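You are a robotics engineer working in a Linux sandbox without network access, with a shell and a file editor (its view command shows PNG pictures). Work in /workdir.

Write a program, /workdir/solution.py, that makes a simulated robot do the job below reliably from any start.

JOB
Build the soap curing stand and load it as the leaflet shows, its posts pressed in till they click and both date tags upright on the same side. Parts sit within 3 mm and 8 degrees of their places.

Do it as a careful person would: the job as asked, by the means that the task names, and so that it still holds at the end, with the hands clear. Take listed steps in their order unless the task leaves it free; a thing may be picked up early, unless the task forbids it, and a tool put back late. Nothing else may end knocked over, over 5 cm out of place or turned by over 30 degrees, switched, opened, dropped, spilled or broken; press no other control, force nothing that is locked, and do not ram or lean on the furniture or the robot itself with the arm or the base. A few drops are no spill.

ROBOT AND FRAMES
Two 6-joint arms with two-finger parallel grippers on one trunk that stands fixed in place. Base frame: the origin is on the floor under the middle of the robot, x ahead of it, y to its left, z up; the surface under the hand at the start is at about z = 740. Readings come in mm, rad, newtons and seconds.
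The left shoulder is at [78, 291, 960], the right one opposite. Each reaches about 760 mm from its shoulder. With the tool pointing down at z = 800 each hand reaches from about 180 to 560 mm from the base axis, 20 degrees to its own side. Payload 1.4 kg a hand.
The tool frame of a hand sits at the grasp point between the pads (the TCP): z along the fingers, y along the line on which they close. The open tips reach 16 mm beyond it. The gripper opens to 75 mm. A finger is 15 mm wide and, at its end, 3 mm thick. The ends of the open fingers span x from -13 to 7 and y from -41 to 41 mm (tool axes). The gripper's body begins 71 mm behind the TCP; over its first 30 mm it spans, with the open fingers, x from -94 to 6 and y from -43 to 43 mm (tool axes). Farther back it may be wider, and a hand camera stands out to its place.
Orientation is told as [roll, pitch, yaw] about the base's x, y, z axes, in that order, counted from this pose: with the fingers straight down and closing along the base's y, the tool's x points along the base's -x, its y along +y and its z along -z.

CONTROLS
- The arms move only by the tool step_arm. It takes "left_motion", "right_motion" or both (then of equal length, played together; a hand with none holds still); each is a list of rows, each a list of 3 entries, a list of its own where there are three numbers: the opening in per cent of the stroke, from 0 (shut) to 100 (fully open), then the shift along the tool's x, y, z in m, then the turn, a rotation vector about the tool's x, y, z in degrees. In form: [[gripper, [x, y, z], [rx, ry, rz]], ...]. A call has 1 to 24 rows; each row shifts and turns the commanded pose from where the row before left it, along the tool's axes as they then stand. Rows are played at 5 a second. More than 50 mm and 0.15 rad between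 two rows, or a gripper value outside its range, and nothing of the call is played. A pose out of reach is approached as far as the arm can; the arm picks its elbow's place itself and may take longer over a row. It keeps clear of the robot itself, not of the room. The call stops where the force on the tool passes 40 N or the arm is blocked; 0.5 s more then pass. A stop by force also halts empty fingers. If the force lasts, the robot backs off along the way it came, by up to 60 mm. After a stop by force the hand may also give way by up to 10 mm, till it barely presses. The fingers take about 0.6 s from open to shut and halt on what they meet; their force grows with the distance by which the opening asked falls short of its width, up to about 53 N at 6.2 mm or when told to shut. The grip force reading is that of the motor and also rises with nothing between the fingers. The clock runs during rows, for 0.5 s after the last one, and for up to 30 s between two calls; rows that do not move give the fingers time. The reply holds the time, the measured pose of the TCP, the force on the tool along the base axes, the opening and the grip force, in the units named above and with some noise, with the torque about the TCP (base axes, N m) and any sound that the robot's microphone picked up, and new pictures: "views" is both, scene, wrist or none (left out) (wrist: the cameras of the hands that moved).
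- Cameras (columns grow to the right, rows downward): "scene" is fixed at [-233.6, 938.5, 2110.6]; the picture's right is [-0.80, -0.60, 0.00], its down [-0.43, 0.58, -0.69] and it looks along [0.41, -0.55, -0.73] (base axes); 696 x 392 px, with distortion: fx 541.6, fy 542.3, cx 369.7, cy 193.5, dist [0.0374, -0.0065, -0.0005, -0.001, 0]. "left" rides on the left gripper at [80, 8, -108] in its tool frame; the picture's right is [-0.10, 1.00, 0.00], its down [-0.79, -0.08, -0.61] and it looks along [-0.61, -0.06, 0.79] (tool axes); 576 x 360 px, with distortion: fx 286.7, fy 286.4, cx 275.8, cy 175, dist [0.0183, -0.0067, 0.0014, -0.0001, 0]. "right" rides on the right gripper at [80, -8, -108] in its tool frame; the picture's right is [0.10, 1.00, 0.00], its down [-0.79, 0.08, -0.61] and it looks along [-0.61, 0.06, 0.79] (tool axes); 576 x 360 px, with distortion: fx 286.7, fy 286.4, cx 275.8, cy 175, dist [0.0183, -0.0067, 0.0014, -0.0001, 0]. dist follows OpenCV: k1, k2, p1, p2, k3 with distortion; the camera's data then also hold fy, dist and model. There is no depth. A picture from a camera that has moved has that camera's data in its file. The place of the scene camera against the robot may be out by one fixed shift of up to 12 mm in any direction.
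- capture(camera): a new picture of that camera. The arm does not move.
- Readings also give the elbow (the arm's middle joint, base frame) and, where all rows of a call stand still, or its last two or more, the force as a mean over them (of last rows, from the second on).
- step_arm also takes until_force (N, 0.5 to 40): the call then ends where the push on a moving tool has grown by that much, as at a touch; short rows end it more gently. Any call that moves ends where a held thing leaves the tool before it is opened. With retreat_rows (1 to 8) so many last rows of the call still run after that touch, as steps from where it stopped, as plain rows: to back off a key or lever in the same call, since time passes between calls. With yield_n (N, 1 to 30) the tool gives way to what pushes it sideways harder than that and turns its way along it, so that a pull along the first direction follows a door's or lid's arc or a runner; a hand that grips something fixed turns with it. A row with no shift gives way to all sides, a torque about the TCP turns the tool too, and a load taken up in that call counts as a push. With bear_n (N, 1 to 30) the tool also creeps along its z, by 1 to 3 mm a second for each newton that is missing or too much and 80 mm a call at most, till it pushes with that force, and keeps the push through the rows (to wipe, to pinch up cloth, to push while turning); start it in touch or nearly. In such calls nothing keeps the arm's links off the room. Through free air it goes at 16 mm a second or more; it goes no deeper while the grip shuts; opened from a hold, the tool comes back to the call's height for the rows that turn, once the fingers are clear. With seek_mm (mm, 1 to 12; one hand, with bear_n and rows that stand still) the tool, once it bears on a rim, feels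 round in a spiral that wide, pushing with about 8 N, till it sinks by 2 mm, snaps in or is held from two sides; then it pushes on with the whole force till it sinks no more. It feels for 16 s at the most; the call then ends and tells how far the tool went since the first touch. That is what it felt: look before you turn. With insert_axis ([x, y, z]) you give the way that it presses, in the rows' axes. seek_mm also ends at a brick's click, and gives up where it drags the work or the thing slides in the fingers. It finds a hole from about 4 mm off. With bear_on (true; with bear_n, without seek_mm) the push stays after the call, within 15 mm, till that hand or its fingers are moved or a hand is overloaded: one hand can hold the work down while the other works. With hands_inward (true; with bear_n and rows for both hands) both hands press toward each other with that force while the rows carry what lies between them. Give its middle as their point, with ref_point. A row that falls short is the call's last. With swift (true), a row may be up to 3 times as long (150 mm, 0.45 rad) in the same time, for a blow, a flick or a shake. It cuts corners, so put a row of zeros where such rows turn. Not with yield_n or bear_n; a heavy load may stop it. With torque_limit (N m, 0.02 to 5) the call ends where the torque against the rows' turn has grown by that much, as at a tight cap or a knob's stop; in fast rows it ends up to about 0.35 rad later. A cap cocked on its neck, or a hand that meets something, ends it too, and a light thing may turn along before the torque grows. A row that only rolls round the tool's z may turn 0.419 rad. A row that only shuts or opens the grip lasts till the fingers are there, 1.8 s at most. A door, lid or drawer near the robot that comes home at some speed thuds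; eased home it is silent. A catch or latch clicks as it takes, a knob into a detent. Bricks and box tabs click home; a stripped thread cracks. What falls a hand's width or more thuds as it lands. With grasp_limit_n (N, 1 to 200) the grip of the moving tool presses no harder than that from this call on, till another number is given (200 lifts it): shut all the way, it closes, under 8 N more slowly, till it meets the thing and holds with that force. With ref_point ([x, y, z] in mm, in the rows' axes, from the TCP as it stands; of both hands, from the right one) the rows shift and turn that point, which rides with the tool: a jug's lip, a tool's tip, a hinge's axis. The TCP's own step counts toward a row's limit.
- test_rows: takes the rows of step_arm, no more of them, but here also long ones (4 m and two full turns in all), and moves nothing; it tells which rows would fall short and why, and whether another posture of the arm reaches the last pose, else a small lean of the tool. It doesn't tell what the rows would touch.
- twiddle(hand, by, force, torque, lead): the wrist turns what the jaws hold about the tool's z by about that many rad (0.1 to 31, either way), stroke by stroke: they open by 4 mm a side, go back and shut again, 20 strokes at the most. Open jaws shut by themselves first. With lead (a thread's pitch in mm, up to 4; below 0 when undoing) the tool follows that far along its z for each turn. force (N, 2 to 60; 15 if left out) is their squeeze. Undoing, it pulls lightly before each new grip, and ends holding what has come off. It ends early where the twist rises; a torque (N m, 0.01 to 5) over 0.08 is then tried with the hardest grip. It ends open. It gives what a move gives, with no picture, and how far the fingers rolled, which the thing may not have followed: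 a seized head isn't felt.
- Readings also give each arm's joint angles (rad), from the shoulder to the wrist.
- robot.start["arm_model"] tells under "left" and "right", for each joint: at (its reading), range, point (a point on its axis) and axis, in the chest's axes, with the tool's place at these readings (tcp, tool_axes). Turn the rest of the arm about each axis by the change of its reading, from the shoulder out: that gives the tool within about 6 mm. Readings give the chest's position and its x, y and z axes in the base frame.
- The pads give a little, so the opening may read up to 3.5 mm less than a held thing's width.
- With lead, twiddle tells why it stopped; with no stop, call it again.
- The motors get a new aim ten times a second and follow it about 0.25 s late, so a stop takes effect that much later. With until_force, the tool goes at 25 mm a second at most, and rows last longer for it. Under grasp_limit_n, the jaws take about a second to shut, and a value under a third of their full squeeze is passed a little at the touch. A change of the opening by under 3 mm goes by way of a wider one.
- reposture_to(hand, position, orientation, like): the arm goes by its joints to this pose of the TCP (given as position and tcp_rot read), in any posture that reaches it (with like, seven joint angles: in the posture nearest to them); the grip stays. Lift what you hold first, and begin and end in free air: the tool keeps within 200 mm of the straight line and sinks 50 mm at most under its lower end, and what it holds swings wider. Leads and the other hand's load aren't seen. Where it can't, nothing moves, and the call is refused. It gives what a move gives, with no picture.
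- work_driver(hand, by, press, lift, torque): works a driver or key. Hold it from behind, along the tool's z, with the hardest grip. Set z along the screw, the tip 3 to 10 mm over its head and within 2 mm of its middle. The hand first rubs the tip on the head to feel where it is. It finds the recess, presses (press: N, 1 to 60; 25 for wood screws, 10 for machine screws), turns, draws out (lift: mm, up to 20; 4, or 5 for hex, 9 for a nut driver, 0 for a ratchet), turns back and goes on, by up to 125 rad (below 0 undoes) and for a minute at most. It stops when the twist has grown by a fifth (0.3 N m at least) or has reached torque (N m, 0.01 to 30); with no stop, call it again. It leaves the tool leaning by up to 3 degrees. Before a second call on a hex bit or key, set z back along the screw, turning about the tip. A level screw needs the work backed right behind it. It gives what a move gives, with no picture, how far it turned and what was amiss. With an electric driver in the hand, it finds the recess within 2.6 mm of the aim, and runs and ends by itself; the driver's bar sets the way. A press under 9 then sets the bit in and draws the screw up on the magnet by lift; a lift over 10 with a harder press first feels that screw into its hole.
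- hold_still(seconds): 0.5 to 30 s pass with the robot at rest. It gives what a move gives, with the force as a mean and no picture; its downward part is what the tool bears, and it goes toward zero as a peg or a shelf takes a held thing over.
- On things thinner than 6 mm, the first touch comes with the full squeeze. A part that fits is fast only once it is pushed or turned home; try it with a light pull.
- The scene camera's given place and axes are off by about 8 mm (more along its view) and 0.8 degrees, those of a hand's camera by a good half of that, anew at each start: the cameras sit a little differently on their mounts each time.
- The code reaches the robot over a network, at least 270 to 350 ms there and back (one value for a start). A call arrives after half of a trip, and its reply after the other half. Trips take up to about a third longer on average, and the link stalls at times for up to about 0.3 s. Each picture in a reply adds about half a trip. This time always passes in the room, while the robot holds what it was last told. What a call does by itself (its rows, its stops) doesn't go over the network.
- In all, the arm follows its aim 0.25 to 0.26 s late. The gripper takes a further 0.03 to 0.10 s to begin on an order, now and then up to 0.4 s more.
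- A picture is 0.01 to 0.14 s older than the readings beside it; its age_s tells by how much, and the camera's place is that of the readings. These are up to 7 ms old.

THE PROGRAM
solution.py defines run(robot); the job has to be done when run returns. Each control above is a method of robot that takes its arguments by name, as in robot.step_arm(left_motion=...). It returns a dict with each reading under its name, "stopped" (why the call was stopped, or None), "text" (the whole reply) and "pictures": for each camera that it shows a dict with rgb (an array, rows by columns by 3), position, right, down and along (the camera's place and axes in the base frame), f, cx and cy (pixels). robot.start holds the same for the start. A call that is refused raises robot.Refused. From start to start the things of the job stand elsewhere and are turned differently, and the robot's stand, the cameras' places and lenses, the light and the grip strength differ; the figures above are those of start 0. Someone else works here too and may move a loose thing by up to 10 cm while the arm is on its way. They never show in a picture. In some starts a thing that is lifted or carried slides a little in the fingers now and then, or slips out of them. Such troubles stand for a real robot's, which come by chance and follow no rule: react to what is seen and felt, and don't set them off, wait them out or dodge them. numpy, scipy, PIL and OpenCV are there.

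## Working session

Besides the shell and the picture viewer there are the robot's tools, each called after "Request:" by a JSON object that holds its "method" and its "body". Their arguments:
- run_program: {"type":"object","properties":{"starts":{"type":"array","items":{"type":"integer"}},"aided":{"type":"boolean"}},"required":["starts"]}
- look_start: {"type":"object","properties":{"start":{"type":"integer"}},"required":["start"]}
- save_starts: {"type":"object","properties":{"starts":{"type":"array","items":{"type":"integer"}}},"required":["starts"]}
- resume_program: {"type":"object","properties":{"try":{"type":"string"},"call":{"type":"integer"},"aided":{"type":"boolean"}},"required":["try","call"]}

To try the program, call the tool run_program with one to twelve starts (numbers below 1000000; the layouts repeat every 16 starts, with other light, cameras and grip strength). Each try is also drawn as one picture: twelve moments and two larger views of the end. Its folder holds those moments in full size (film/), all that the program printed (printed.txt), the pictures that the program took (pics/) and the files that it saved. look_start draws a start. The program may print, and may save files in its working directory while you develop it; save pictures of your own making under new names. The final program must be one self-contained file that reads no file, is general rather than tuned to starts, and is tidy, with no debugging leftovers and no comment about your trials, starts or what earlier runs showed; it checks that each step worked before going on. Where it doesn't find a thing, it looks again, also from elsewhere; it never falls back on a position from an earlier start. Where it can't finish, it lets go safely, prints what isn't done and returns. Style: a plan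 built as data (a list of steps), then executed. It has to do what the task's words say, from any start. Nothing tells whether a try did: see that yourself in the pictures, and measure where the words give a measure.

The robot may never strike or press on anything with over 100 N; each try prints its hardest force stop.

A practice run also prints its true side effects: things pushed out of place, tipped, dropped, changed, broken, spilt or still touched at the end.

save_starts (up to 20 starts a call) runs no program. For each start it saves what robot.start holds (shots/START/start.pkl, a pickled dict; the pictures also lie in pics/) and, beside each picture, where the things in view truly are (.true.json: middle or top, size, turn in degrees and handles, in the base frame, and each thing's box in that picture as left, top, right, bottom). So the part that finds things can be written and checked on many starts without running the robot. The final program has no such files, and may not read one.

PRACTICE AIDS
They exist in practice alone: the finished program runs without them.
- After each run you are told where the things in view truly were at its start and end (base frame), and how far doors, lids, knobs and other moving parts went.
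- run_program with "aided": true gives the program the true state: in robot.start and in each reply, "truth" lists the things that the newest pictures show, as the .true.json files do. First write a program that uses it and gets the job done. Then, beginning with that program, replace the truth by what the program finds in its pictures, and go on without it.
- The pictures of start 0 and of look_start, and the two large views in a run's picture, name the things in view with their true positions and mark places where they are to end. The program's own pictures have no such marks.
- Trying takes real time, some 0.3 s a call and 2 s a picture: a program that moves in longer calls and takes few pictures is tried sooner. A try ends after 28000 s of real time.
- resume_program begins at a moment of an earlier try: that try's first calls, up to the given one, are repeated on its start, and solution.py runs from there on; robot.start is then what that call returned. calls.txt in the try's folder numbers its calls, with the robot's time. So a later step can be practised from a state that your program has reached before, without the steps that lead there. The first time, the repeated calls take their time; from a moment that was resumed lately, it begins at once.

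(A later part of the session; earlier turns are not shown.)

```bash
cd /workdir; cat src/60_planner.py
```

```text
# -------------------------------------------------------------------------------- grasps

Grasp = namedtuple("Grasp", "pose width cost")
Move = namedtuple("Move", "cost thing arm grasp askew target seat")
BACK_OFF, RETREAT, LIFT = 58.0, 36.0, 26.0
REGRASP_COST, SWITCH_COST, ASKEW_COST = 3.5, 0.4, 0.09
# Fingers that close askew to a soap by so many degrees turn it square to themselves.
ASKEW = np.array([0, -10, 10, -20, 20, -30, 30, -40, 40])
# Degrees by which a tag leans in its slot, how far it then stays above its place, and the cost.
TAG_TILTS = ((0, 0, 0), (4.5, 0, 0.3), (9, 5, 1.0), (12, 6.5, 2.0))
# The fingers pass the opening that is asked by so much when they let go.
OVERSHOOT = 7.0
# A nearly stretched arm is too unsteady for a grip that fills the whole stroke.
STEADY_ROOM = 14.0
# How far below its origin the foot of a thing is.
FOOT = {"soap": 25, "tag": 20, "post": 53, "deck": 0}
# The points of the hand that may be lowest, as balls in the tool frame. The first two are the fingertips' corners.
HAND_CORNERS = np.array([(7.5, 0, 16, 0), (-7, 0, 16, 0), (-94, 0, -71, 8), (87, 0, -117, 23)])


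def fan(closing, angles, width, cost, point, back):
    """Grasps that close along one axis of a thing and come at a point from several angles."""
    for angle in angles:
        approach = carry(turn(closing, angle), X if closing[2] else -Z)
        pose = shift(point - approach * back)
        pose[:3, :3] = np.c_[np.cross(closing, approach), closing, approach]
        yield Grasp(pose, width, cost)


def soap_grasps(closing, cost):
    """Grasps over the middle of a soap, just inside its skin and, for a far reach, at a corner."""
    for pose, width, _ in fan(closing, np.arange(0, 180, 7.5), 2 * SOAP_HALF @ closing, cost, 0 * Z, 0):
        approach = pose[:3, 2]
        skin = max(15, np.min(SOAP_HALF / (abs(approach) + 1e-6)) - 5)
        corner = np.sign(approach.round(1)) * (SOAP_HALF - 9)
        for back, more in ((13 * approach, 0), (skin * approach, 0.3), (corner + 16 * approach, 1.5)):
            yield Grasp(shift(-back) @ pose, width, cost + more)


def post_grasps(height):
    """Grasps of a post at a height above its middle. Those that keep its foot in view cost less."""
    for grasp in fan(Y, np.arange(-52.5, 53, 7.5), 18, 0, height * Z, 2):
        x, _, z = carry(inverse(grasp.pose), -FOOT["post"] * Z)
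        yield grasp._replace(cost=max(0, 18 - np.degrees(np.arctan2(80 - x, 108 + z))) / 8)


def low_grasps(closing, angles, width, point, depth):
    """Grasps of a thing that lies with its x axis upright. The lowest corner of the fingertips is depth below a point."""
    for grasp in fan(closing, angles, width, 1.2, 0 * Z, 0):
        down, tips = np.sign(grasp.pose[0, 2]) * X, carry(grasp.pose, HAND_CORNERS[:2, :3])
        yield grasp._replace(pose=shift(point + depth * down - tips[(tips @ down).argmax()]) @ grasp.pose)


GRASPS = {"soap": [*soap_grasps(X, 0.7), *soap_grasps(Y, 0), *soap_grasps(Z, 0.2)],
          "tag": [grasp for y in (-12, -6, 0, 6, 12) for grasp in fan(X, range(-45, 46, 5), 3, 0, 12 * Z + y * Y, 8)],
          "post": [*post_grasps(28), *post_grasps(12)],
          "deck": [grasp for side in (1, -1) for axis, most, width, cost in ((Y, 52.5, 10, 0), (X, 30, 50, 0.4))
                   for grasp in fan(side * axis, np.arange(-most, most + 1, 7.5), width, cost, HANDLE + 5 * Z, 5)]}
GRASPS["tag"] += [*low_grasps(Y, (-105, -90, -75, 75, 90, 105), 40, 0 * Z, 1.5),
                  *low_grasps(Y, (-52, -45, -38, 38, 45, 52), 40, 8 * Z, 1.5),
                  *low_grasps(Z, (-15, 0, 15), 40, 0 * Z, 1.5), *low_grasps(-Z, (-15, 0, 15), 40, 0 * Z, 1.5)]
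GRASPS["post"] += low_grasps(Y, np.outer((-1, 1), np.arange(37.5, 136, 7.5)).ravel(), 18, 16 * Z, 6.5)
SYMMETRIES = {"soap": [np.eye(4)] + [turn(axis, 180) for axis in (X, Y, Z)], "tag": [np.eye(4), turn(Z, 180)],
              "post": [turn(Z, yaw) for yaw in range(0, 360, 10)], "deck": [np.eye(4)]}


def opening_for(width, askew):
    """An opening that just lets the fingers pass a thing, which may stand askew to them."""
    return min(STROKE, width + 10 + 1.3 * abs(askew))


def release_for(width):
    """An opening that just frees a thing."""
    return min(STROKE, width + (5 if width < 6 else 8))


def entries(kind, goal):
    """The poses in which a thing may be let go in its seat, and what they cost.

    A tag may be left leaning in the top of its slot, from where it drops home.
    """
    if kind != "tag":
        return [(goal, 0)]
    return [(goal @ shift(-10 * Z) @ turn(Y, side * tilt) @ shift((10 + rise) * Z), cost)
            for tilt, rise, cost in TAG_TILTS for side in {1, -1 if tilt else 1}]


def cheapest(moves):
    return min(filter(None, moves), key=lambda move: move.cost, default=None)


def backed(tools, distance):
    """Tool poses moved back and up from grasps."""
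    tools = tools.copy()
    tools[..., :3, 3] += distance * unit(Z - tools[..., :3, 2])
    return tools


def swung(pose, yaw):
    """A pose turned about the vertical through its origin."""
    return moved(pose, np.r_[0, 0, 0, 0, 0, np.radians(yaw)])


def approach_poses(tools, back=BACK_OFF):
    """Tool poses of grasps, and on the ways to them and up from them."""
    return np.stack([tools, backed(tools, back / 2), backed(tools, back), shift(LIFT * Z) @ tools])


class Choices:
    """What it costs each arm to take or leave a thing with each grasp, at several resting poses.

    Reach is worked out for all of them at once, the room round the hand only by check.
    """

    def __init__(self, arms, table, kind, poses, grasps):
        self.arms, self.kind, self.poses = arms, kind, np.array(poses)
        self.grasps = grasps
        self.copies = np.array(SYMMETRIES[kind])[:, None] @ np.array([grasp.pose for grasp in self.grasps])
        self.costs = np.full((len(poses), len(arms)) + self.copies.shape[:2], np.inf, np.float32)
        self.checked = set()
        upward = np.einsum("pi,sgij->psgj", self.poses[:, 2, :3], self.copies[:, :, :3, :3])
        row, copy, grasp = np.nonzero((upward[..., 2] < -0.48) & (abs(upward[..., 1]) < 0.5))
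        tools = self.poses[row] @ self.copies[copy, grasp]
        corners = HAND_CORNERS[:, :3] @ np.swapaxes(tools[:, :3, :3], 1, 2) + tools[:, None, :3, 3]
        above = (corners[..., 2] - HAND_CORNERS[:, 3] - table.ground(corners) + (kind == "tag") * np.array([5, 5, 0, 0])).min(1)
        lean = np.degrees(np.arctan2(-tools[:, 2, 0], -tools[:, 2, 2]))
        cost = np.array([each.cost for each in self.grasps])[grasp] + abs(lean - 18) / 90 + abs(tools[:, 2, 1]) + (abs(lean) > 56)
        for number, arm in enumerate(arms):
            room = arm.solve(tools)[1]
            self.costs[row, number, copy, grasp] = np.where((room > 0) & (above > 2),
                                                            cost + (1 - room / 30).clip(0) ** 2, np.inf)

    def check(self, row, obstacles, real=None, askew=0, leaving=False):
        """Strikes out the grasps at one pose for which there is no room. real is the thing as it stands."""
        self.checked.add(row)
        itself = Obstacles([real or Thing(self.kind, "", self.poses[row])])
        widths = np.array([grasp.width for grasp in self.grasps])
        self.costs[row, ..., widths + bool(askew) * (10 + 0.7 * abs(askew)) > STROKE] = np.inf
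        if askew:
            pads = (self.poses[row] @ self.copies @ (0, 0, 14, 1))[..., :3]
            self.costs[row, :, itself.gaps(pads) > -3] = np.inf
        for (arm, costs), width in itertools.product(zip(self.arms, self.costs[row]), set(widths)):
            some = np.isfinite(costs) & (widths == width)
            if some.any():
                joints, room = arm.solve(approach_poses(self.poses[row] @ self.copies[some],
                                                        RETREAT if leaving else BACK_OFF))
                balls = hand_balls(release_for(width) + OVERSHOOT if leaving else opening_for(width, askew))
                gap = obstacles.clearance(arm, joints.reshape(-1, 6), balls).reshape(room.shape).min(0)
                own = itself.clearance(arm, joints[:3].reshape(-1, 6), balls).reshape(3, -1).min(0)
                steady = (room[0] > STEADY_ROOM) | (width < 65) | obstacles.grazing
                free = (room.min(0) > -3) & (gap > 2 * (not leaving)) & (own > 1.5)
                costs[some] += np.where(free & steady, (1.5 - gap / 6).clip(0), np.inf)

    def shun(self, failures):
        """Makes grasps dearer that are like those which have failed, given as arms and tool poses."""
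        for arm, tool in failures:
            rows = np.nonzero(norm(self.poses[:, :3, 3] - tool[:3, 3]) < 60)[0]
            likeness = np.einsum("pij,sgjk,ik->psg", self.poses[rows, :3, :3], self.copies[..., :3, :3], tool[:3, :3])
            if arm in self.arms:
                self.costs[rows, self.arms.index(arm)] += 0.8 * np.exp(12 * (likeness - 3))

    def best(self):
        """Rows of poses by columns of arm and grasp, whichever way round the thing is taken."""
        return self.costs.min(2).reshape(len(self.poses), -1)

    def choice(self, row, column):
        """The arm, the grasp, and the symmetry by which it fits the pose."""
        number, grasp = divmod(column, len(self.grasps))
        return self.arms[number], self.grasps[grasp], SYMMETRIES[self.kind][self.costs[row, number, :, grasp].argmin()]


class Planner:
    """Finds how to take one thing to a goal, if need be by setting it down on the way."""

    def __init__(self, arms, table, thing, others, grazing=False):
        self.table, self.thing = table, thing
        self.obstacles = Obstacles(others, table.fixtures + table.holders, grazing)
        self.holder = next((arm for arm in arms if arm.load is thing), None)
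        self.askew = ASKEW if thing.kind == "soap" and not self.holder else ASKEW[:1]
        if self.holder:
            self.arms, self.grasps = [self.holder], [Grasp(inverse(self.holder.hold), self.holder.span, 0)]
            self.source = self.choices([thing.pose])
            self.source.costs[:], self.source.costs[0, 0, 0, 0], self.source.checked = np.inf, 0, {0}
        else:
            self.arms, self.grasps = arms, GRASPS[thing.kind]
            self.source = self.choices([swung(thing.pose, askew) for askew in self.askew])
            self.source.check(0, self.obstacles)

    def choices(self, poses):
        choices = Choices(self.arms, self.table, self.thing.kind, poses, self.grasps)
        choices.shun(self.thing.failures)
        return choices

    def resting_poses(self, anyhow=False):
        """Poses in which the thing could be set down, on the freest spots of table and mat.

        With anyhow it is set down just as it is held, and left to topple.
        """
        table, thing = self.table, self.thing
        stances = STANCES[thing.kind][thing.kind == "post":]
        if anyhow:
            stance = shift(-thing.position) @ thing.pose
            stances = [(stance, 4 - carry(stance, surface_points(thing))[:, 2].min(), 360)]
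        if thing.kind == "deck":
            spots = [thing.position] + [table.origin + (x, y, 0) for x in (-150, -138) for y in (-25, 0, 25)]
            return [level(np.r_[spot[:2], MAT_Z], yaw) for spot in spots for yaw in (0, 180)]
        grid = table.grid(15, MAT_Z + 14)
        raised_things = Obstacles(self.obstacles.things, table.holders + table.fixtures[2:])
        free = np.minimum(raised_things.gaps(grid, far=110.0), table.inside(grid, TABLE_X, TABLE_Y) + 10)
        distance = np.min([norm((grid - arm.chain.shoulder)[:, :2]) for arm in self.arms], 0)
        free[(abs(table.inside(grid, MAT_X, MAT_Y)) < 42) | (distance > 620) | (free < 40) | (grid[:, 0] < 270)] = 0
        free[table.inside(grid, TABLE_X, TABLE_Y) < 70] = 0
        poses = []
        while free.max() > 0 and len(poses) < 1300:
            spot = grid[free.argmax()]
            free[norm(grid - spot) < 50] = 0
            for stance, height, _ in stances:
                poses += [level(np.r_[spot[:2], table.ground(spot) + height], yaw) @ stance
                          for yaw in range(0, 180 if thing.kind == "soap" else 360, 15)]
        return poses

    def check_stop(self, stops, row):
        """Strikes out a resting pose, or grasps at it, if other things are too near."""
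        points = carry(stops.poses[row], surface_points(self.thing))
        points[:, 2] = np.maximum(points[:, 2], MAT_Z + 8)
        if self.obstacles.gaps(points).min() < 9:
            stops.costs[row] = np.inf
        stops.check(row, self.obstacles)

    def move_aside(self, places=(), anyhow=False):
        """The cheapest move that sets the thing down well away from some places, or None."""
        poses = [pose for pose in self.resting_poses(anyhow)
                 if all(norm(pose[:3, 3] - place) > 190 for place in places)]
        if not poses:
            return None
        stops = self.choices(poses)
        extra = norm(stops.poses[:, :3, 3] - self.thing.position) / 400 + (abs(stops.poses[:, 2, 2]) < 0.5)
        while True:
            totals = stops.best() + self.source.best()[0] + extra[:, None]
            row, column = np.unravel_index(totals.argmin(), totals.shape)
            if not np.isfinite(totals.min()):
                return None
            if row in stops.checked:
                return self.joined(0, stops, row, column, totals.min())
            self.check_stop(stops, row)

    def drag_nearer(self):
        """A move that draws a soap towards a shoulder with the shut fingertips on its top, or None."""
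        thing, moves = self.thing, []
        if thing.kind != "soap" or abs(thing.pose[2, :3]).max() < 0.98:
            return None
        spots = carry(thing.pose, CORNERS * (SOAP_HALF - 8)) + 8 * Z
        spots = spots[spots[:, 2].argsort()[4:]]
        for arm, turned, length in itertools.product(self.arms, range(-60, 61, 15), (35, 60)):
            facing = heading(thing.position - arm.chain.shoulder)
            way = carry(turn(Z, facing + turned), -length * X)
            swept = carry(thing.pose, surface_points(thing)) + np.linspace(way / 3, way + 25 * unit(way), 4)[:, None]
            swept[..., 2] = np.maximum(swept[..., 2], thing.position[2] + 3)
            if self.obstacles.gaps(swept).min() < 4 or self.table.inside(swept, TABLE_X, TABLE_Y).min() < 10:
                continue
            tools = np.array([hand_pose(spot, facing + yaw, lean) @ shift(-FINGERTIP - Z) for spot in spots
                              for yaw in range(-45, 46, 15) for lean in (15, 30, 42, 51, 60)])
            poses = np.concatenate([approach_poses(tools)[:3], [shift(way * part) @ tools for part in (0.5, 1)]])
            joints, room = arm.solve(poses)
            gaps = self.obstacles.clearance(arm, joints.reshape(-1, 6), hand_balls(0)).reshape(room.shape).min(0)
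            worth = np.minimum(gaps - 2, room.min(0)) + 2 * tools[:, 2, 2] ** 2
            if worth.max() > 0:
                grasp = Grasp(inverse(thing.pose) @ tools[worth.argmax()], 0, 0)
                cost = -worth.max() - length * np.cos(np.radians(turned)) / 4
                moves.append(Move(cost, thing, arm, grasp, 0, shift(way) @ thing.pose, None))
        return cheapest(moves)

    def joined(self, first, stops, row, column, cost):
        arm, grasp, taken = self.source.choice(first, column)
        target = stops.poses[row] @ stops.choice(row, column)[2] @ inverse(taken)
        return Move(cost, self.thing, arm, grasp._replace(pose=taken @ grasp.pose), self.askew[first], target, None)

    def is_taken(self, goal):
        """Whether a loose thing lies where this one is to go."""
        loose = [other for other in self.obstacles.things if not other.seat and other.kind != "base"]
        return bool(loose) and Obstacles(loose).gaps(carry(goal, surface_points(self.thing))).min() < 1

    def move_to(self, seat, goal, active, direct):
        """The first move of the cheapest way to a seat whose pose is the goal, or None."""
        if self.is_taken(goal):
            return None
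        moves = [(self.move_into(seat, pose, active, direct), cost) for pose, cost in entries(seat.kind, goal)]
        return cheapest(move._replace(cost=move.cost + cost) for move, cost in moves if move)

    def move_into(self, seat, goal, active, direct):
        """The same for one pose in the seat. Stops on the way are checked only once they are chosen.

        A tag can't go in held by its rims: the opening fingers would tip the soaps beside it.
        """
        stops = self.choices([goal] + ([] if direct else self.resting_poses()))
        if seat.kind == "tag":
            stops.costs[0, ..., [grasp.width > 6 for grasp in stops.grasps]] = np.inf
        stops.check(0, self.obstacles, leaving=True)
        tall = (stops.poses[:, 2, 3] > MAT_Z + 27) * (self.thing.kind == "soap") * 0.7
        switch = np.repeat([SWITCH_COST * (arm is not active) for arm in self.arms], len(stops.grasps))
        costs = stops.best()
        while True:
            rest = np.r_[0, np.full(len(costs) - 1, np.inf)]
            for _ in range(0 if direct else 3):
                by_grasp = (costs + rest[:, None]).min(0)
                rest[1:] = (REGRASP_COST + tall + (costs + by_grasp).min(1))[1:]
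            by_grasp = (costs + rest[:, None]).min(0)
            totals = self.source.best() + by_grasp + switch + ASKEW_COST * abs(self.askew)[:, None]
            first, column = np.unravel_index(totals.argmin(), totals.shape)
            if not np.isfinite(totals.min()):
                return None
            if first not in self.source.checked:
                self.source.check(first, self.obstacles, self.thing, self.askew[first])
                continue
            rows = [(costs[:, column] + rest).argmin()]
            while rows[-1] and len(rows) < 5:
                rows.append((costs[:, (costs[rows[-1]] + by_grasp).argmin()] + rest).argmin())
            if stops.checked.issuperset(rows):
                move = self.joined(first, stops, rows[0], column, totals.min())
                return move._replace(seat=None if rows[0] else seat)
            for row in set(rows) - stops.checked:
                self.check_stop(stops, row)
                costs[row] = stops.costs[row].min(1).ravel()
```

```bash
cd /workdir; cat src/70_scene.py
```

```text
# ----------------------------------------------------------------- knowing where things are

Seat = namedtuple("Seat", "kind colour tray offset")
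STOCK = {("soap", "honey"): 3, ("soap", "rose"): 3, ("soap", "clay"): 3, ("soap", "charcoal"): 3,
         ("tag", "blue"): 1, ("tag", "orange"): 1, ("post", "wood"): 4}
# Hand poses for the survey: x and y from the base (y to the arm's own side), z, yaw, lean and roll.
SURVEY = ((-200, 120, 990, -10, 0, 0), (-120, 230, 930, -75, 10, 0), (-190, 40, 920, -15, 35, 10),
          (-110, -60, 950, 65, 0, 0), (-150, 150, 925, -20, -15, -12), (-230, 100, 940, -40, 25, -15),
          (-200, 400, 1000, 0, 0, 0), (-60, 250, 1000, 45, 0, 0), (-60, 430, 980, -45, 5, 0),
          (-170, 200, 1000, 70, 0, 0))
PARKED = {"left": hand_pose((170, 510, 1020), 55, 12), "right": hand_pose((250, -440, 1020), -25, 12)}
IN_VIEW = np.array([-23.0, 0.0, 174.0])


def best_fit(pictures, thing, starts, prior, reaches, others):
    """The best of the fits from several starting poses; the first one wins a near tie."""
    fits = [fit_edges(pictures, thing, start, prior, reaches, others) for start in starts]
    return max(fits, key=lambda fit: merit(fit) * (1.15 if fit is fits[0] else 1))


def has_shifted(known, seen):
    """Whether a tray is seen farther from its known pose than the cameras can be off."""
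    return norm((seen - known)[:2, 3]) > 4 or abs(heading(inverse(known)[:3, :3] @ seen[:3, 0])) > 1.2


def tipped(pose):
    """Poses of a thing that has stayed as it was, or has tipped to one side."""
    return [pose] + [shift(way * sideways) @ moved(pose, np.r_[0, 0, 0, np.cross(Z, way) * np.radians(tilt)])
                     for way in spokes(4) @ pose[:3, :3].T for tilt, sideways in ((25, 7), (48, 10), (70, 10))]


class Scene:
    """Both arms and all that is known about the table."""

    def __init__(self, robot, seats):
        self.arms = [Arm(robot, "right", -1), Arm(robot, "left", 1)]
        self.seats, self.active = seats, self.arms[1]
        self.table, self.trays, self.things, self.lost = None, {}, [], []
        self.pressed, self.margin = set(), 22

    def others(self, thing):
        return [other for other in self.things if other is not thing]

    def holder(self, thing):
        return next((arm for arm in self.arms if arm.load is thing), None)

    def obstacles(self, but=None):
        if self.table is None:
            return Obstacles([], [(shift((500, 0, TABLE_Z)), (800, 1200, 6)), PLATFORM])
        return Obstacles(self.others(but), self.table.fixtures + self.table.holders)

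    def seat_pose(self, seat):
        return self.trays[seat.tray].pose @ shift(seat.offset)

    def travel(self, arm, joints):
        """Takes a hand to joint readings over a free way, once the other hand is parked."""
        if arm is not self.active:
            self.park(self.active)
            self.active = arm
        way = np.vstack([arm.joints, route(arm, joints, self.obstacles(arm.load), self.margin)])
        if arm.play(way[1:]):
            self.margin += 12
            reached = norm(way - arm.joints).argmin()
            arm.play(way[max(0, reached - 3):reached + 1][::-1])
            raise Trouble("the arm was stopped on its way")

    def go(self, arm, pose):
        joints, room = arm.solve(pose)
        if room < -9:
            raise Trouble("a place is out of reach")
        self.travel(arm, joints)

    def park(self, arm):
        self.travel(arm, arm.chain.solve(PARKED[arm.name])[0])

    def first_sight(self):
        """Looks from above till base and deck are seen."""
        for side, x, y in ((0, 300, -150), (0, 260, -50), (0, 350, -240), (1, 300, 0), (0, 380, -120), (1, 260, 80)):
            arm = self.arms[side]
            arm.opening = 0
            self.go(arm, hand_pose((x, y, 1010)))
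            picture = arm.look()
            trays = spot_trays(picture)
            if trays:
                return picture, trays
        raise Trouble("base and deck were not found")

    def survey(self):
        """Looks over the table with both hands, calibrates the arms and finds all parts."""
        self.active.opening = 0
        picture, trays = self.first_sight()
        pictures = [picture]
        sightings = [sighting(picture, tray, fit) for tray, fit in zip(trays, sight_trays(picture, trays))]
        calibrate(self.arms, trays, sightings)
        for arm in self.arms:
            for x, y, z, yaw, lean, roll in SURVEY:
                wish, home = np.r_[trays[0].position[:2] + (x, arm.side * y), z], (330, arm.side * 200, 940)
                poses = [hand_pose(at, arm.side * yaw, lean, arm.side * roll) for at in np.linspace(wish, home, 11)]
                for pose in [pose for pose in poses if arm.solve(pose)[1] > 3][:1]:
                    self.go(arm, pose)
                    pictures.append(arm.look())
                    sightings += [sighting(pictures[-1], tray, fit)
                                  for tray, fit in zip(trays, sight_trays(pictures[-1], trays))
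                                  if share(fit) > 0.6 and fit.support > 90]
                    calibrate(self.arms, trays, sightings)
            arm.fingertip = find_fingertip([picture for picture in pictures if picture.arm is arm])
            calibrate(self.arms, trays, sightings)
        for picture in pictures:
            picture.update()
        for tray in trays:
            face_slot(tray, pictures)
        self.table, self.things = Table(pictures, trays[0]), list(trays)
        self.trays = {tray.kind: tray for tray in trays}
        for arm in self.arms:
            arm.white_balance = self.table.white_balance([picture for picture in pictures if picture.arm is arm])
        for picture in pictures:
            picture.update()
        search = Search(pictures, self.table, self.table.origin, 700)
        posts, bar = search.find_posts(self.things)
        self.things += posts
        self.table.holders += [bar] if posts else []
        self.lost = [Thing(kind, colour, shift(self.table.origin)) for (kind, colour), count in STOCK.items()
                     for _ in range(count - len(posts) * (kind == "post"))]
        self.pick_out(search, fallen=False)
        for thing in self.things[2:]:
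            thing.pose = refit(pictures, thing, spread((5, 5, 3), (5, 5, 8)), (4, 3, 2, 2), self.things).pose
            if thing.kind == "tag":
                stand = level(np.r_[thing.position[:2], MAT_Z + 8], heading(thing.pose[:3, 0]))
                self.table.holders.append((stand, np.array([13.0, 19.0, 8.0])))

    def pick_out(self, search, fallen=True):
        """Takes those of the lost things into stock that a search shows."""
        for tray in [thing for thing in self.lost if thing.kind in TRAY_TOP]:
            others = [thing for thing in self.things if not thing.seat]
            for found in search.find(tray.kind, tray.colour, 1, others, fallen):
                turns = [found.pose @ turn(Z, yaw) for yaw in (0, 180)]
                self.restore(tray, min(turns, key=lambda pose: apart(pose, tray.pose)[1]))
        for kind, colour in STOCK:
            wanted = [thing for thing in self.lost if (thing.kind, thing.colour) == (kind, colour)]
            if wanted:
                hints = [tipped(thing.pose) for thing in wanted if fallen]
                for found, thing in zip(search.find(kind, colour, len(wanted), self.things, fallen, hints), wanted):
                    self.restore(thing, found.pose)

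    def restore(self, thing, pose):
        """Notes where a lost thing has been found."""
        self.lost.remove(thing)
        self.things.append(thing)
        self.note_pose(thing, pose)

    def note_pose(self, thing, pose):
        """Notes where a resting thing is, and whether that is in one of its seats."""
        if thing.kind == "base":
            pose = level(np.r_[pose[:2, 3], MAT_Z], heading(pose[:3, 0]))
        self.carry_along(thing, pose @ inverse(thing.pose))
        thing.seat = next((seat for seat in self.seats if self.sits(thing, seat)), None)
        if thing.seat:
            self.snap(thing, thing.seat)

    def snap(self, thing, seat):
        """Notes that a thing which is about in a seat has just the seat's pose."""
        goals = [self.seat_pose(seat) @ turned for turned in SYMMETRIES[thing.kind]]
        self.carry_along(thing, min(goals, key=lambda goal: apart(goal, thing.pose)[1]) @ inverse(thing.pose))

    def carry_along(self, thing, step):
        """Notes that a thing has moved, with all that sits in it."""
        thing.pose = step @ thing.pose
        for other in self.things:
            if other.seat and other.seat.tray == thing.kind:
                self.carry_along(other, step)

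    def sits(self, thing, seat, goal=None):
        """Whether a thing sits in a seat. A post only counts once it has been pressed in."""
        if seat[:2] != (thing.kind, thing.colour) or thing.kind == "post" and seat not in self.pressed:
            return False
        goal = self.seat_pose(seat) if goal is None else goal
        angle = min(apart(goal @ turned, thing.pose)[1] for turned in SYMMETRIES[thing.kind])
        return norm(thing.position - goal[:3, 3]) < 5.5 and angle < (1.7 if thing.kind == "deck" else 9)

    def mislay(self, thing):
        """Notes that a thing isn't where it was thought to be."""
        thing.seat = None
        self.things.remove(thing)
        self.lost.append(thing)

    def look_at(self, place, count, rise=0):
        """Pictures of a place, from viewpoints as far apart as can be reached."""
        pictures, obstacles, balls, views = [], self.obstacles(), hand_balls(STROKE), []
        for arm in self.arms:
            facing = heading(place - arm.chain.shoulder)
            tools = np.array([hand_pose(place, facing + yaw, lean) @ shift(-IN_VIEW * stretch - rise * Z)
                              for yaw in range(-90, 91, 15) for lean in (-10, 5, 20, 35) for stretch in (1, 1.4)])
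            joints, room = arm.solve(tools)
            good = (room > 8) & (tools[:, 2, 3] > 885) & (obstacles.clearance(arm, joints, balls, 30.0) > 25)
            views += [(arm, tool, unit((tool @ arm.eye)[:3, 3] - place)) for tool in tools[good]]

        def worth(view):
            arm, tool, direction = view
            novelty = min([norm(direction - unit(picture.pose[:3, 3] - place)) for picture in pictures] + [0.6])
            return novelty - 0.25 * (arm is not self.active) - norm(tool[:3, 3] - place) / 900 + 0.3 * direction[2]

        for _ in range(count if views else 0):
            arm, tool, _ = max(views, key=worth)
            arm.opening = 0
            self.go(arm, tool)
            pictures.append(arm.look())
        return pictures

    def take_stock(self, pictures):
        """Refits the things that the pictures show well and returns them. Notes those that have gone.

        What sits under the deck or in a lost tray is left as it is known.
        """
        seen, deck = [], self.trays["deck"]
        for thing in sorted(self.things + self.lost, key=lambda thing: thing.kind not in TRAY_TOP):
            tray = thing.seat and self.trays[thing.seat.tray]
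            if self.holder(thing) or tray in self.lost or tray and deck.seat and deck not in (thing, tray):
                continue
            near = [picture for picture in pictures if norm(picture.pose[:3, 3] - thing.position) < 430]
            fit = refit(near, thing, spread(3, 2), (5, 4, 3, 2), self.things)
            if fit.samples < (200 if thing.kind == "base" else 50):
                continue
            if share(fit) < SURE[thing.kind] and not seen_twice(near, thing, self.others(thing)):
                continue
            seen.append(thing)
            if thing in self.lost:
                if share(fit) > SURE[thing.kind] + 0.04 * (thing.kind == "soap"):
                    self.restore(thing, fit.pose)
                    thing.vouched = True
            elif self.has_gone(thing, fit, near):
                self.mislay(thing)
            elif share(fit) > SURE[thing.kind] and (thing.kind != "base" or has_shifted(thing.pose, fit.pose)):
                self.note_pose(thing, fit.pose)
        return seen

    def has_gone(self, thing, fit, pictures):
        """Whether a thing has left its place. One that sits in a seat keeps its colour there when it tips."""
        if thing.seat and thing.kind != "post":
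            return share(fit) < 0.35
        pale = thing.kind != "base" and filling(pictures, thing, self.others(thing)) < 0.7
        return share(fit) < (0.35 if pale else 0.12 if thing.kind == "post" else 0.24)

    def inspect(self, things):
        """Looks at things till each has been seen well."""
        for _ in range(3):
            if things:
                seen = self.take_stock(self.look_at(np.mean([thing.position for thing in things], 0), 2))
                things = [thing for thing in things if thing not in seen]

    def find_lost(self):
        """Looks for lost things, and once more from elsewhere if need be."""
        self.sweep((-130, 90), (-440, -220, 0, 220, 440), 0)
        self.sweep((-170, -10, 150), (-500, -330, -110, 110, 330, 500), 25)
        if self.lost:
            raise Hopeless("not found: " + ", ".join(thing.name for thing in self.lost))

    def sweep(self, xs, ys, rise):
        """Looks for lost things where they were last, then at places all over the table."""
        places, tried = [self.table.origin + (x, y, 20) for x in xs for y in ys], []
        while self.lost and places:
            fresh = [thing for thing in self.lost if thing not in tried]
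            places.sort(key=lambda place: -norm(place - self.lost[0].position))
            place = np.r_[fresh[0].position[:2], self.floor_under(fresh[0]) + 20] if fresh else places.pop()
            tried += fresh[:1]
            pictures = self.look_at(place, 3, rise + (20 if fresh else 40))
            self.take_stock(pictures)
            self.pick_out(Search(pictures, self.table, place, 200, self.trays["deck"].position[2] + 110))

    def floor_under(self, thing):
        """The height of what a thing would fall on."""
        deck = self.trays["deck"]
        return deck.position[2] if deck.covers(thing.position, 0) else MAT_Z

    def doubt(self, thing):
        """Has a thing looked for anew which one picture doesn't show, unless several have just shown it."""
        if not thing.vouched:
            self.mislay(thing)
            raise Trouble(f"the {thing.name} is not seen in its place")

    def confirm(self, picture, thing):
        """Finds a resting thing in a close picture. Raises Trouble if it isn't about where it was.

        A standing tag is seen on edge, and would fit as well farther along or turned.
        """
        steps, yaw = ((0,), 1.5) if thing.kind == "tag" and thing.pose[2, 2] > 0.9 else ((0, -12, 12), 6)
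        starts = [shift((x, y, 0)) @ thing.pose for x in steps for y in steps]
        near = [other for other in self.others(thing) if norm(other.position - thing.position) < 260]
        fit = best_fit([picture], thing, starts, spread((8, 8, 2), (1.5, 1.5, yaw)), (10, 7, 5, 3, 2, 2), near)
        if share(fit) > 0.36 and fit.support > 14:
            thing.pose = fit.pose
        else:
            self.doubt(thing)
        return fit

    def sight_tray(self, picture, tray, start):
        """The tray's pose as this picture has it, or None if it shows too little of it."""
        others, prior, reaches = self.others(tray), spread((3, 3, 2.5), 0.6), (8, 6, 4, 3, 2, 2)
        fit = fit_edges([picture], tray, start, prior, reaches, others)
        if share(fit) < 0.5 and fit.samples > 60:
            starts = [shift((x, y, 0)) @ start for x in (0, -10, 10) for y in (0, -10, 10)]
            wide = best_fit([picture], tray, starts, spread((6, 6, 2.5), (0.6, 0.6, 3)), (12, 10) + reaches, others)
            fit = wide if share(wide) > max(0.5, share(fit) + 0.12) else fit
            if share(wide) < 0.33:
                self.doubt(tray)
        return fit.pose if share(fit) > 0.4 and fit.samples > 14 else None

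    def soaps_astray(self, picture, tray, seen):
        """How far along a tray its soaps are seen from their pockets. They hide the edges that would tell."""
        astray, step = [], seen @ inverse(tray.pose)
        for soap in self.things:
            if soap.kind == "soap" and soap.seat and soap.seat.tray == tray.kind:
                fit = fit_edges([picture], soap, step @ soap.pose, spread((3, 3, 2), 1), (8, 6, 4, 3, 2), self.others(soap))
                if share(fit) > 0.5 and fit.samples > 20:
                    astray.append(carry(inverse(seen), fit.pose[:3, 3])[1] - soap.seat.offset[1])
        return np.median(astray) if len(astray) > 1 else 0.0
```

```bash
cd /workdir; cat src/80_job.py src/90_plan.py
```

```text
# ------------------------------------------------------------------------- moving things

SQUEEZE = {"soap": 40, "tag": 40, "post": 50, "deck": 50}
# How exactly a thing has to meet its seat, along its x and y axes, and how deep the seats are.
PLAY = {"soap": (0.8, 0.8), "tag": (0.5, 1.6), "post": (0.6, 0.6), "deck": (1.2, 1.2)}
SEAT_DEPTH, ABOVE_SOAPS = 12.0, 58.0
# Slips in the fingers to look for while less than a share of the edges agrees: down, ahead and round.
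SLIPS = ((0.8, (0, 6, 12, 18, -6), (0,), (0, 9, -9, 18, -18)),
         (0.6, (-10, 0, 10, 20), (-24, -12, 0, 12, 24), range(-48, 49, 12)))
# How far the fingers are aimed below the table to pinch a flat tag, and below a soap's top to drag it.
TABLE_PRESS, DRAG_PRESS = 7.0, 16.0
# Upright forces in N that are more than the joints' friction.
TOUCH_FORCE, JAM_FORCE = 4.5, 11.0
# So many moves may be made without a further part coming into its place.
PATIENCE = 14


class Handling:
    """One move: takes a thing and leaves it in its seat, or on the table."""

    def __init__(self, scene, move):
        self.scene, self.move, self.arm, self.thing = scene, move, move.arm, move.thing
        self.target, self.anchor, self.depth = move.target, move.arm.hold, SEAT_DEPTH
        self.between_soaps = bool(move.seat) and move.thing.kind == "tag"
        if move.seat:
            self.tray = scene.trays[move.seat.tray]
            self.in_tray = inverse(self.tray.pose) @ move.target
            self.depth -= self.in_tray[2, 3] - move.seat.offset[2]

    def carry_out(self):
        """The deck hides the base once it is held, so the base is sighted before."""
        if self.move.grasp.width == 0:
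            self.drag()
            return
        if self.thing.kind == "deck" and self.move.seat and not self.arm.load:
            self.scene.go(self.arm, shift(LIFT * Z) @ self.target @ self.move.grasp.pose)
            self.aim(self.arm.look())
        if self.arm.load or self.take():
            self.scene.go(self.arm, self.lookout())
            if self.move.seat:
                self.insert()
            else:
                self.lower()
            self.leave()

    def grasp_pose(self):
        return swung(self.thing.pose, self.move.askew) @ self.move.grasp.pose

    def widest_opening(self):
        """The fingers open wider than they must where there is room."""
        least, obstacles = opening_for(self.move.grasp.width, self.move.askew), self.scene.obstacles(self.thing)
        joints = self.arm.solve(approach_poses(self.grasp_pose())[:3])[0]
        gaps = [obstacles.clearance(self.arm, joints, hand_balls(min(STROKE, least + more))).min() for more in (0, 6, 12)]
        return min(STROKE, least + 6 * sum(gap > min(7, gaps[0] - 0.1) for gap in gaps[1:]))

    def approach(self, pose):
        """Moves gently to a pose. The joints' friction may stop the move, but not twice at one spot."""
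        arm = self.arm
        for part in (1, 1, 0.7, 0.7, 0.7):
            before = arm.pose
            stopped = arm.slide(before @ twist(part * difference(before, pose)), pace=5, until_force=18)
            if apart(arm.pose, pose)[0] < 4:
                return
            if arm.force[2] > TOUCH_FORCE or stopped and apart(before, arm.pose)[0] < 3:
                break
        arm.slide(backed(arm.pose, RETREAT), pace=8)
        raise Trouble(f"the fingers met something at the {self.thing.name}")

    def take(self):
        """Grips the thing and lifts it. Returns False if it stands otherwise than the move was planned for."""
        arm, thing, grasp, planned = self.arm, self.thing, self.move.grasp, self.thing.pose
        arm.opening = self.widest_opening()
        self.scene.go(arm, backed(self.grasp_pose(), BACK_OFF))
        self.scene.confirm(arm.look(), thing)
        distance, angle = apart(planned, thing.pose)
        if distance > 9 or angle > 8:
            return False
        if arm.opening - grasp.width < 9:
            self.approach(backed(self.grasp_pose(), 34))
            self.scene.confirm(arm.look(), thing)
            arm.settle(backed(self.grasp_pose(), 30), 16 * Z, 0.7)
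        self.approach(self.grasp_pose())
        astray = difference(self.grasp_pose(), arm.pose) * (1, 0, 1, 0, 1, 0)
        if thing.kind == "tag" and grasp.width > 6:
            arm.slide(shift(-TABLE_PRESS * Z) @ self.grasp_pose(), pace=3)
            astray = np.zeros(6)
        arm.grip(0, SQUEEZE[thing.kind])
        if not max(0.8, grasp.width - 4.5) < arm.width < grasp.width + 3:
            self.give_up_grip("was not gripped well")
        self.anchor = inverse(grasp.pose @ twist(astray))
        arm.load, arm.hold, arm.span = thing, self.anchor, arm.width
        thing.seat, thing.vouched, thing.has_lain = None, False, thing.has_lain or thing.pose[2, 2] < 0.8
        self.lift()
        return True

    def lift(self):
        """Lifts the gripped thing. If it is jammed where it stands, it is let go for a new grip."""
        arm, thing, rest = self.arm, self.thing, self.arm.pose
        arm.slide(shift(LIFT * Z) @ rest, pace=7)
        if arm.force[2] < -JAM_FORCE and not thing.failures:
            arm.load = None
            arm.slide(rest, pace=4, onward=True)
            self.give_up_grip("is jammed")

    def give_up_grip(self, reason):
        self.arm.grip(opening_for(self.move.grasp.width, self.move.askew))
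        self.arm.slide(backed(self.arm.pose, BACK_OFF), pace=10)
        self.scene.mislay(self.thing)
        raise Trouble(f"the {self.thing.name} {reason}")

    def sight_load(self, picture):
        """Finds how the thing sits in the fingers, in which it may have slid or swung."""
        arm, thing, tool = self.arm, self.thing, picture.tool
        model, held = Thing(thing.kind, thing.colour, None, gripped=True), tool @ self.anchor
        prior, reaches = spread((2, 0.5, 2), (1, 2, 1), tool[:3, :3]), (8, 6, 4, 3, 2, 2)
        near = [other for other in self.scene.others(thing) if other.kind in TRAY_TOP or other.seat]
        ahead = unit(np.cross(tool[:3, 1], Z))

        def worth(fit):
            model.pose, (distance, angle) = fit.pose, apart(held, fit.pose)
            change = np.clip(2 * distance + angle - 4, 0, 10) + 0.25 * distance + 0.8 * angle
            return 130 * fit.support / (fit.samples + 10) + 40 * filling([picture], model, near) - change

        fit = fit_edges([picture], model, held, prior, reaches, near)
        in_view = fit.samples > 22
        for enough, *slips in SLIPS:
            if in_view and share(fit) < enough - 0.2 * (thing.kind == "deck"):
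                starts = [shift(side * ahead - drop * Z) @ tool @ turn(Y, swing) @ self.anchor
                          for drop, side, swing in itertools.product(*slips)]
                fit = max([fit] + [fit_edges([picture], model, start, prior, reaches, near) for start in starts], key=worth)
        if in_view and share(fit) > 0.36:
            if max(apart(held, fit.pose)) > 3:
                fit = fit_edges([picture], model, fit.pose, prior, reaches[2:], near)
                self.anchor = inverse(tool) @ fit.pose
            arm.hold = inverse(tool) @ fit.pose
        thing.pose = tool @ arm.hold
        return fit

    def aim(self, picture):
        """Finds the seat as this picture has it, if it shows enough of the tray."""
        seen = self.scene.sight_tray(picture, self.tray, self.target @ inverse(self.in_tray))
        if seen is not None:
            lengthwise = self.scene.soaps_astray(picture, self.tray, seen) if self.between_soaps else 0
            self.target = seen @ shift(lengthwise * Y) @ self.in_tray
        return seen is not None

    def sight(self):
        """Looks at load and seat. A tag's corners only show from above the soaps."""
        picture = self.arm.look()
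        self.thing.pose = picture.tool @ self.arm.hold
        if not self.between_soaps or self.height() > ABOVE_SOAPS - 14:
            self.sight_load(picture)
        if self.move.seat and self.thing.kind != "deck":
            self.aim(picture)

    def tool_at(self, height, offset=(0, 0)):
        """The tool's pose when the thing is so high above its target."""
        return shift(np.r_[offset, height]) @ self.target @ inverse(self.arm.hold)

    def height(self):
        return (self.arm.pose @ self.arm.hold)[2, 3] - self.target[2, 3]

    def sink(self, height):
        """Moves straight down or up to a height. Returns how far the thing stays above it."""
        arm = self.arm
        aimed = (arm.aim @ arm.hold)[2, 3] - self.target[2, 3]
        arm.slide(shift((height - aimed) * Z) @ arm.aim, pace=3.5, onward=True)
        return self.height() - height

    def lookout(self):
        """The tool's pose for the first look. Above the soaps it is drawn in a little if the arm is at its limit."""
        if not self.between_soaps:
            return self.tool_at(LIFT)
        room = self.arm.solve(self.tool_at(ABOVE_SOAPS))[1]
        return self.tool_at(ABOVE_SOAPS, (np.clip(room - 14, -10, 0), 0))

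    def check_room(self):
        """Makes sure that the hand can still bring the thing to its target, as it now holds it."""
        joints, room = self.arm.solve(np.array([self.tool_at(0), self.tool_at(LIFT)]))
        gap = self.scene.obstacles(self.thing).clearance(self.arm, joints, hand_balls(self.arm.width)).min()
        if room.min() < -6 or gap < -3:
            self.sink(max(LIFT, self.height()))
            raise Trouble(f"the {self.thing.name} has moved too far in the fingers")

    def line_up(self):
        """Brings the thing upright above its target, however it has come to sit in the fingers."""
        if self.between_soaps:
            if self.height() < ABOVE_SOAPS - 14:
                self.arm.slide(self.lookout(), pace=6)
            self.sight()
            self.check_room()
            self.arm.settle(shift(-4 * Z) @ self.lookout(), self.foot(), 1.5)
            self.arm.slide(self.tool_at(LIFT), pace=5)
        for _ in range(3):
            self.sight()
            distance, angle = apart(self.tool_at(self.height()), self.arm.pose)
            if distance < 6 and angle < 4:
                return
            self.check_room()
            if self.height() < LIFT - 10:
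                self.sink(LIFT)
            self.arm.slide(self.tool_at(LIFT - 4), pace=6)

    def foot(self):
        """The lowest point of the held thing, in the tool frame."""
        return carry(self.arm.hold, -FOOT[self.thing.kind] * self.target[2, :3])

    def insert(self):
        """Lowers the thing into its seat. Where it meets the rim, it looks again and tries beside."""
        arm, thing, play = self.arm, self.thing, PLAY[self.thing.kind]
        self.line_up()
        for attempt in range(11 if thing.kind == "soap" else 18):
            offset = self.target[:2, :2] @ (spokes(8)[attempt * 3 % 8, :2] * play) * max(0, attempt - 1) ** 0.5
            arm.settle(self.tool_at(self.depth + 3.5, offset), self.foot(), np.mean(play))
            if self.push_home():
                self.check_click()
                return
            self.sink(self.depth + 4)
            if attempt % 4 == 3 or max(apart(self.tool_at(self.height(), offset), arm.pose)) > 6:
                self.sink(LIFT)
                self.line_up()
        self.sink(LIFT)
        raise Trouble(f"the {thing.name} does not go into its place")

    def push_home(self):
        """Lowers the thing by steps. Where it stays behind, a look tells the rim from the seat.

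        A post has to click, or to stand the hardest push at its full depth.
        """
        arm, post = self.arm, self.thing.kind == "post"
        arm.heard, lag = "", 2.8 + max(0, 3 - arm.solve(arm.pose)[1] / 10)
        for height in self.depth - np.array((5, 10, 15, 21, 27) if post else (5, 10, 15, 19)):
            self.sink(height)
            if post and "snap" in arm.heard:
                return True
            borne = arm.force[2] > TOUCH_FORCE or height < self.depth - 5
            if borne and self.height() > max(height, 0) + lag:
                self.sight()
                if self.height() > (0.55 if self.between_soaps else 0.7) * self.depth:
                    return False
            if height < 0 and self.height() < 0.3 * self.depth and not post:
                break
        if not post:
            self.sight()
        return self.height() < 1 + self.depth / 4 and apart(self.target, arm.pose @ arm.hold)[1] < 6

    def check_click(self):
        """A post that has lain and goes in without a click is the wrong way up. It is drawn out again."""
        arm, thing = self.arm, self.thing
        if thing.kind == "post" and thing.has_lain and "snap" not in arm.heard:
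            self.sink(LIFT)
            arm.hold = arm.hold @ turn(X, 180)
            raise Trouble("the post gives no click")
        self.scene.pressed.add(self.move.seat)

    def lower(self):
        """Lowers the thing till the table bears it."""
        self.line_up()
        for height in (3, -3, -7, -11):
            if self.sink(height) > 2.5 and height < 0:
                break

    def leave(self):
        """Lets go, backs off and checks that the thing stands as it should."""
        arm, thing, seat = self.arm, self.thing, self.move.seat
        if (arm.pose - arm.aim)[2, 3] > 4.5:
            self.sink(self.height() - 2)
        astray = (arm.pose @ arm.hold - self.target)[:3, 3] * (1, 1, 0)
        thing.pose, thing.seat, arm.load = shift(astray) @ self.target, seat, None
        if seat:
            self.scene.snap(thing, seat)
            self.target = self.target @ inverse(self.in_tray) @ inverse(self.tray.pose) @ thing.pose
            self.in_tray = inverse(self.tray.pose) @ thing.pose
        arm.grip(release_for(self.move.grasp.width))
        arm.slide(backed(arm.pose, RETREAT), pace=8)
        picture = arm.look()
        if not seat:
            self.scene.confirm(picture, thing)
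            return
        if thing.kind != "deck":
            self.aim(picture)
        fit = fit_edges([picture], thing, self.target, spread(2, 2), (6, 4, 3, 2, 2), self.scene.others(thing))
        if share(fit) < 0.45 or not self.scene.sits(Thing(thing.kind, thing.colour, fit.pose), seat, self.target):
            self.scene.inspect([thing])
        self.tray.vouched = False
        if not thing.seat:
            raise Trouble(f"the {thing.name} does not sit in its place")

    def drag(self):
        """Presses the fingertips on the thing and draws it along. A standing soap falls over by that."""
        arm, thing = self.arm, self.thing
        way = shift(self.target[:3, 3] - thing.position)
        arm.opening = 0
        self.scene.go(arm, backed(self.grasp_pose(), BACK_OFF))
        self.scene.confirm(arm.look(), thing)
        self.approach(shift(8 * Z) @ self.grasp_pose())
        arm.slide(shift(-DRAG_PRESS * Z) @ self.grasp_pose(), pace=4)
        arm.slide(way @ arm.aim, pace=4, onward=True)
        arm.slide(shift(LIFT * Z) @ arm.pose, pace=8)
        thing.pose, thing.failures, thing.vouched, thing.drags = way @ thing.pose, [], False, thing.drags + 1
        self.scene.mislay(thing)


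class Job:
    """Works through the steps of a plan."""

    def __init__(self, robot, plan):
        self.scene = Scene(robot, [seat for step in plan for seat in step.seats])
        self.troubles = (Trouble, robot.Refused)

    def open_seats(self, *steps):
        """The empty seats of the first of these steps that has any."""
        for step in steps:
            seats = [seat for seat in step.seats if all(thing.seat != seat for thing in self.scene.things)]
            if seats:
                return seats
        return []

    def planner(self, thing, without=(), grazing=False):
        others = [other for other in self.scene.others(thing) if other not in without]
        return Planner(self.scene.arms, self.scene.table, thing, others, grazing)

    def next_move(self, seats):
        """Shares the loose things out among the seats and chooses the move to make first."""
        scene, pairs, direct = self.scene, [], {}
        for arm in scene.arms:
            if arm.load:
                return self.onward_move(arm, seats)
        for kind, colour in sorted({seat[:2] for seat in seats}):
            own = [seat for seat in seats if seat[:2] == (kind, colour)]
            loose = [thing for thing in scene.things if (thing.kind, thing.colour, thing.seat) == (kind, colour, None)]
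            for thing in loose:
                planner = self.planner(thing)
                for seat in own:
                    move = planner.move_to(seat, scene.seat_pose(seat), scene.active, True)
                    far = 8 + norm(thing.position - scene.seat_pose(seat)[:3, 3]) / 300
                    direct[thing, seat] = (move.cost if move else far), move
            pairs += min((list(zip(things, own)) for things in itertools.permutations(loose, len(own))),
                         key=lambda share_out: sum(direct[pair][0] for pair in share_out))
        # Far posts go in first, since near ones would be in the way.
        pairs.sort(key=lambda pair: direct[pair][0] - (pair[1].kind == "post") * scene.seat_pose(pair[1])[0, 3] / 25)
        for thing, seat in pairs:
            cost, move = direct[thing, seat]
            if cost > REGRASP_COST:
                move = self.planner(thing).move_to(seat, scene.seat_pose(seat), scene.active, False)
            if len(thing.failures) > 3:
                move = self.planner(thing).drag_nearer() or move
            if move:
                return move
        for thing, seat in pairs:
            move = self.clearing_move(thing, seat) or self.planner(thing).drag_nearer()
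            if move is None or move.thing.drags > 1:
                move = self.planner(thing, grazing=True).move_to(seat, scene.seat_pose(seat), scene.active, False) or move
            if move:
                return move
        scene.inspect([pairs[0][0]])
        raise Trouble(f"the {pairs[0][0].name} can't be taken")

    def onward_move(self, arm, seats):
        """A move for a thing that is still held: to a seat, or else to the table for a new grip."""
        scene, thing = self.scene, arm.load
        thing.pose = arm.pose @ arm.hold
        planner = self.planner(thing)
        move = cheapest(planner.move_to(seat, scene.seat_pose(seat), arm, True)
                        for seat in seats if seat[:2] == (thing.kind, thing.colour))
        if move is None or thing.kind == "soap" or thing.kind == "deck" and len(thing.failures) % 2 == 0:
            move = planner.move_aside() or move or planner.move_aside(anyhow=True)
        if move is None:
            raise Trouble(f"there is no place for the {thing.name}")
        return move

    def clearing_move(self, thing, seat):
        """A move that takes away a loose soap which leaves the thing or the hand no room."""
        scene = self.scene
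        loose = [other for other in scene.others(thing) if other.kind == "soap" and not other.seat]
        move = self.planner(thing, loose).move_to(seat, scene.seat_pose(seat), scene.active, False)
        if move:
            tools = approach_poses(np.array([swung(thing.pose, move.askew), move.target]) @ move.grasp.pose)
            joints = move.arm.solve(tools.reshape(-1, 4, 4))[0]
            balls = hand_balls(opening_for(move.grasp.width, move.askew))
            places = [thing.position, move.target[:3, 3]]
            for other in loose:
                gap = min(Obstacles([other]).clearance(move.arm, joints, balls).min(),
                          Obstacles([other]).gaps(carry(move.target, surface_points(thing))).min())
                aside = self.planner(other).move_aside(places + [other.position]) if gap < 3 else None
                if aside:
                    return aside
        return None

    def make(self, move):
        """Makes a move, and notes how the hand stood if it fails."""
        try:
            Handling(self.scene, move).carry_out()
        except Dropped:
            raise
        except self.troubles:
            move.thing.failures.append((move.arm, move.arm.pose))
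            raise

    def attempt(self, action, *arguments):
        """The result of an action, or False if something went wrong in it."""
        try:
            return action(*arguments)
        except self.troubles as trouble:
            print(f"Trying again: {trouble}")
            if isinstance(trouble, Dropped):
                self.scene.mislay(trouble.thing)
            return False

    def survey(self):
        self.scene.survey()
        return True

    def insist(self, action):
        """Tries an action a few times. Returns whether it has worked."""
        return any(self.attempt(action) for _ in range(4))

    def advance(self, steps):
        """Makes the next move for these steps. With none left, returns whether all is seen to be well."""
        scene = self.scene
        scene.find_lost()
        if self.open_seats(*steps):
            self.make(self.next_move(self.open_seats(*steps)))
            return False
        scene.inspect([thing for thing in scene.things if thing.seat in steps[-1].seats])
        return not self.open_seats(*steps)

    def work_off(self, steps):
        """Fills the seats of the last step, and any of the steps before that have come empty."""
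        most, tries = 0, 0
        while not self.attempt(self.advance, steps):
            seated = sum(bool(thing.seat) for thing in self.scene.things)
            most, tries = max(most, seated), 0 if seated > most else tries + 1
            if tries > PATIENCE:
                raise Hopeless("too many tries have failed")

    def withdraw(self):
        """Sets down what a hand may still hold, and takes the hands out of the way."""
        for arm in self.scene.arms:
            if arm.load:
                self.make(self.onward_move(arm, []))
        self.scene.park(self.scene.active)
        return True


# ------------------------------------------------------------------------------ the plan

Step = namedtuple("Step", "title seats")


def pockets(tray, *colours):
    """A tray's six pockets from left to right, as seen from the side with the slot."""
    height = TRAY_TOP[tray] - POCKET_DEPTH + SOAP_HALF[2]
    return [Seat("soap", colour, tray, (0, y, height)) for colour, y in zip(colours, POCKETS_Y)]


def slot(tray, colour):
    return [Seat("tag", colour, tray, (SLOT_X, 0, TRAY_TOP[tray] - SLOT_DEPTH + TAG_HALF[2]))]


PLAN = [
    Step("stand the lower soaps in the base",
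         pockets("base", "charcoal", "clay", "charcoal", "clay", "charcoal", "clay")),
    Step("put the blue tag into the base", slot("base", "blue")),
    Step("press the four posts in till they click",
         [Seat("post", "wood", "base", (x, y, PLATE_TOP["base"] + POST_BODY / 2)) for x, y in HOLES.values()]),
    Step("set the deck on the posts, its slot above that of the base",
         [Seat("deck", "wood", "base", (0, 0, PLATE_TOP["base"] + POST_BODY))]),
    Step("stand the upper soaps in the deck",
         pockets("deck", "rose", "honey", "rose", "honey", "rose", "honey")),
    Step("put the orange tag into the deck", slot("deck", "orange")),
]


def run(robot):
    job = Job(robot, PLAN)
    try:
        if not job.insist(job.survey):
            raise Hopeless("the table could not be surveyed")
        for count in range(len(PLAN)):
            job.work_off(PLAN[:count + 1])
    except Hopeless as reason:
        print(f"Stopped: {reason}")
        print("Not done:", "; ".join(step.title for step in PLAN if job.open_seats(step)))
    job.insist(job.withdraw)
```

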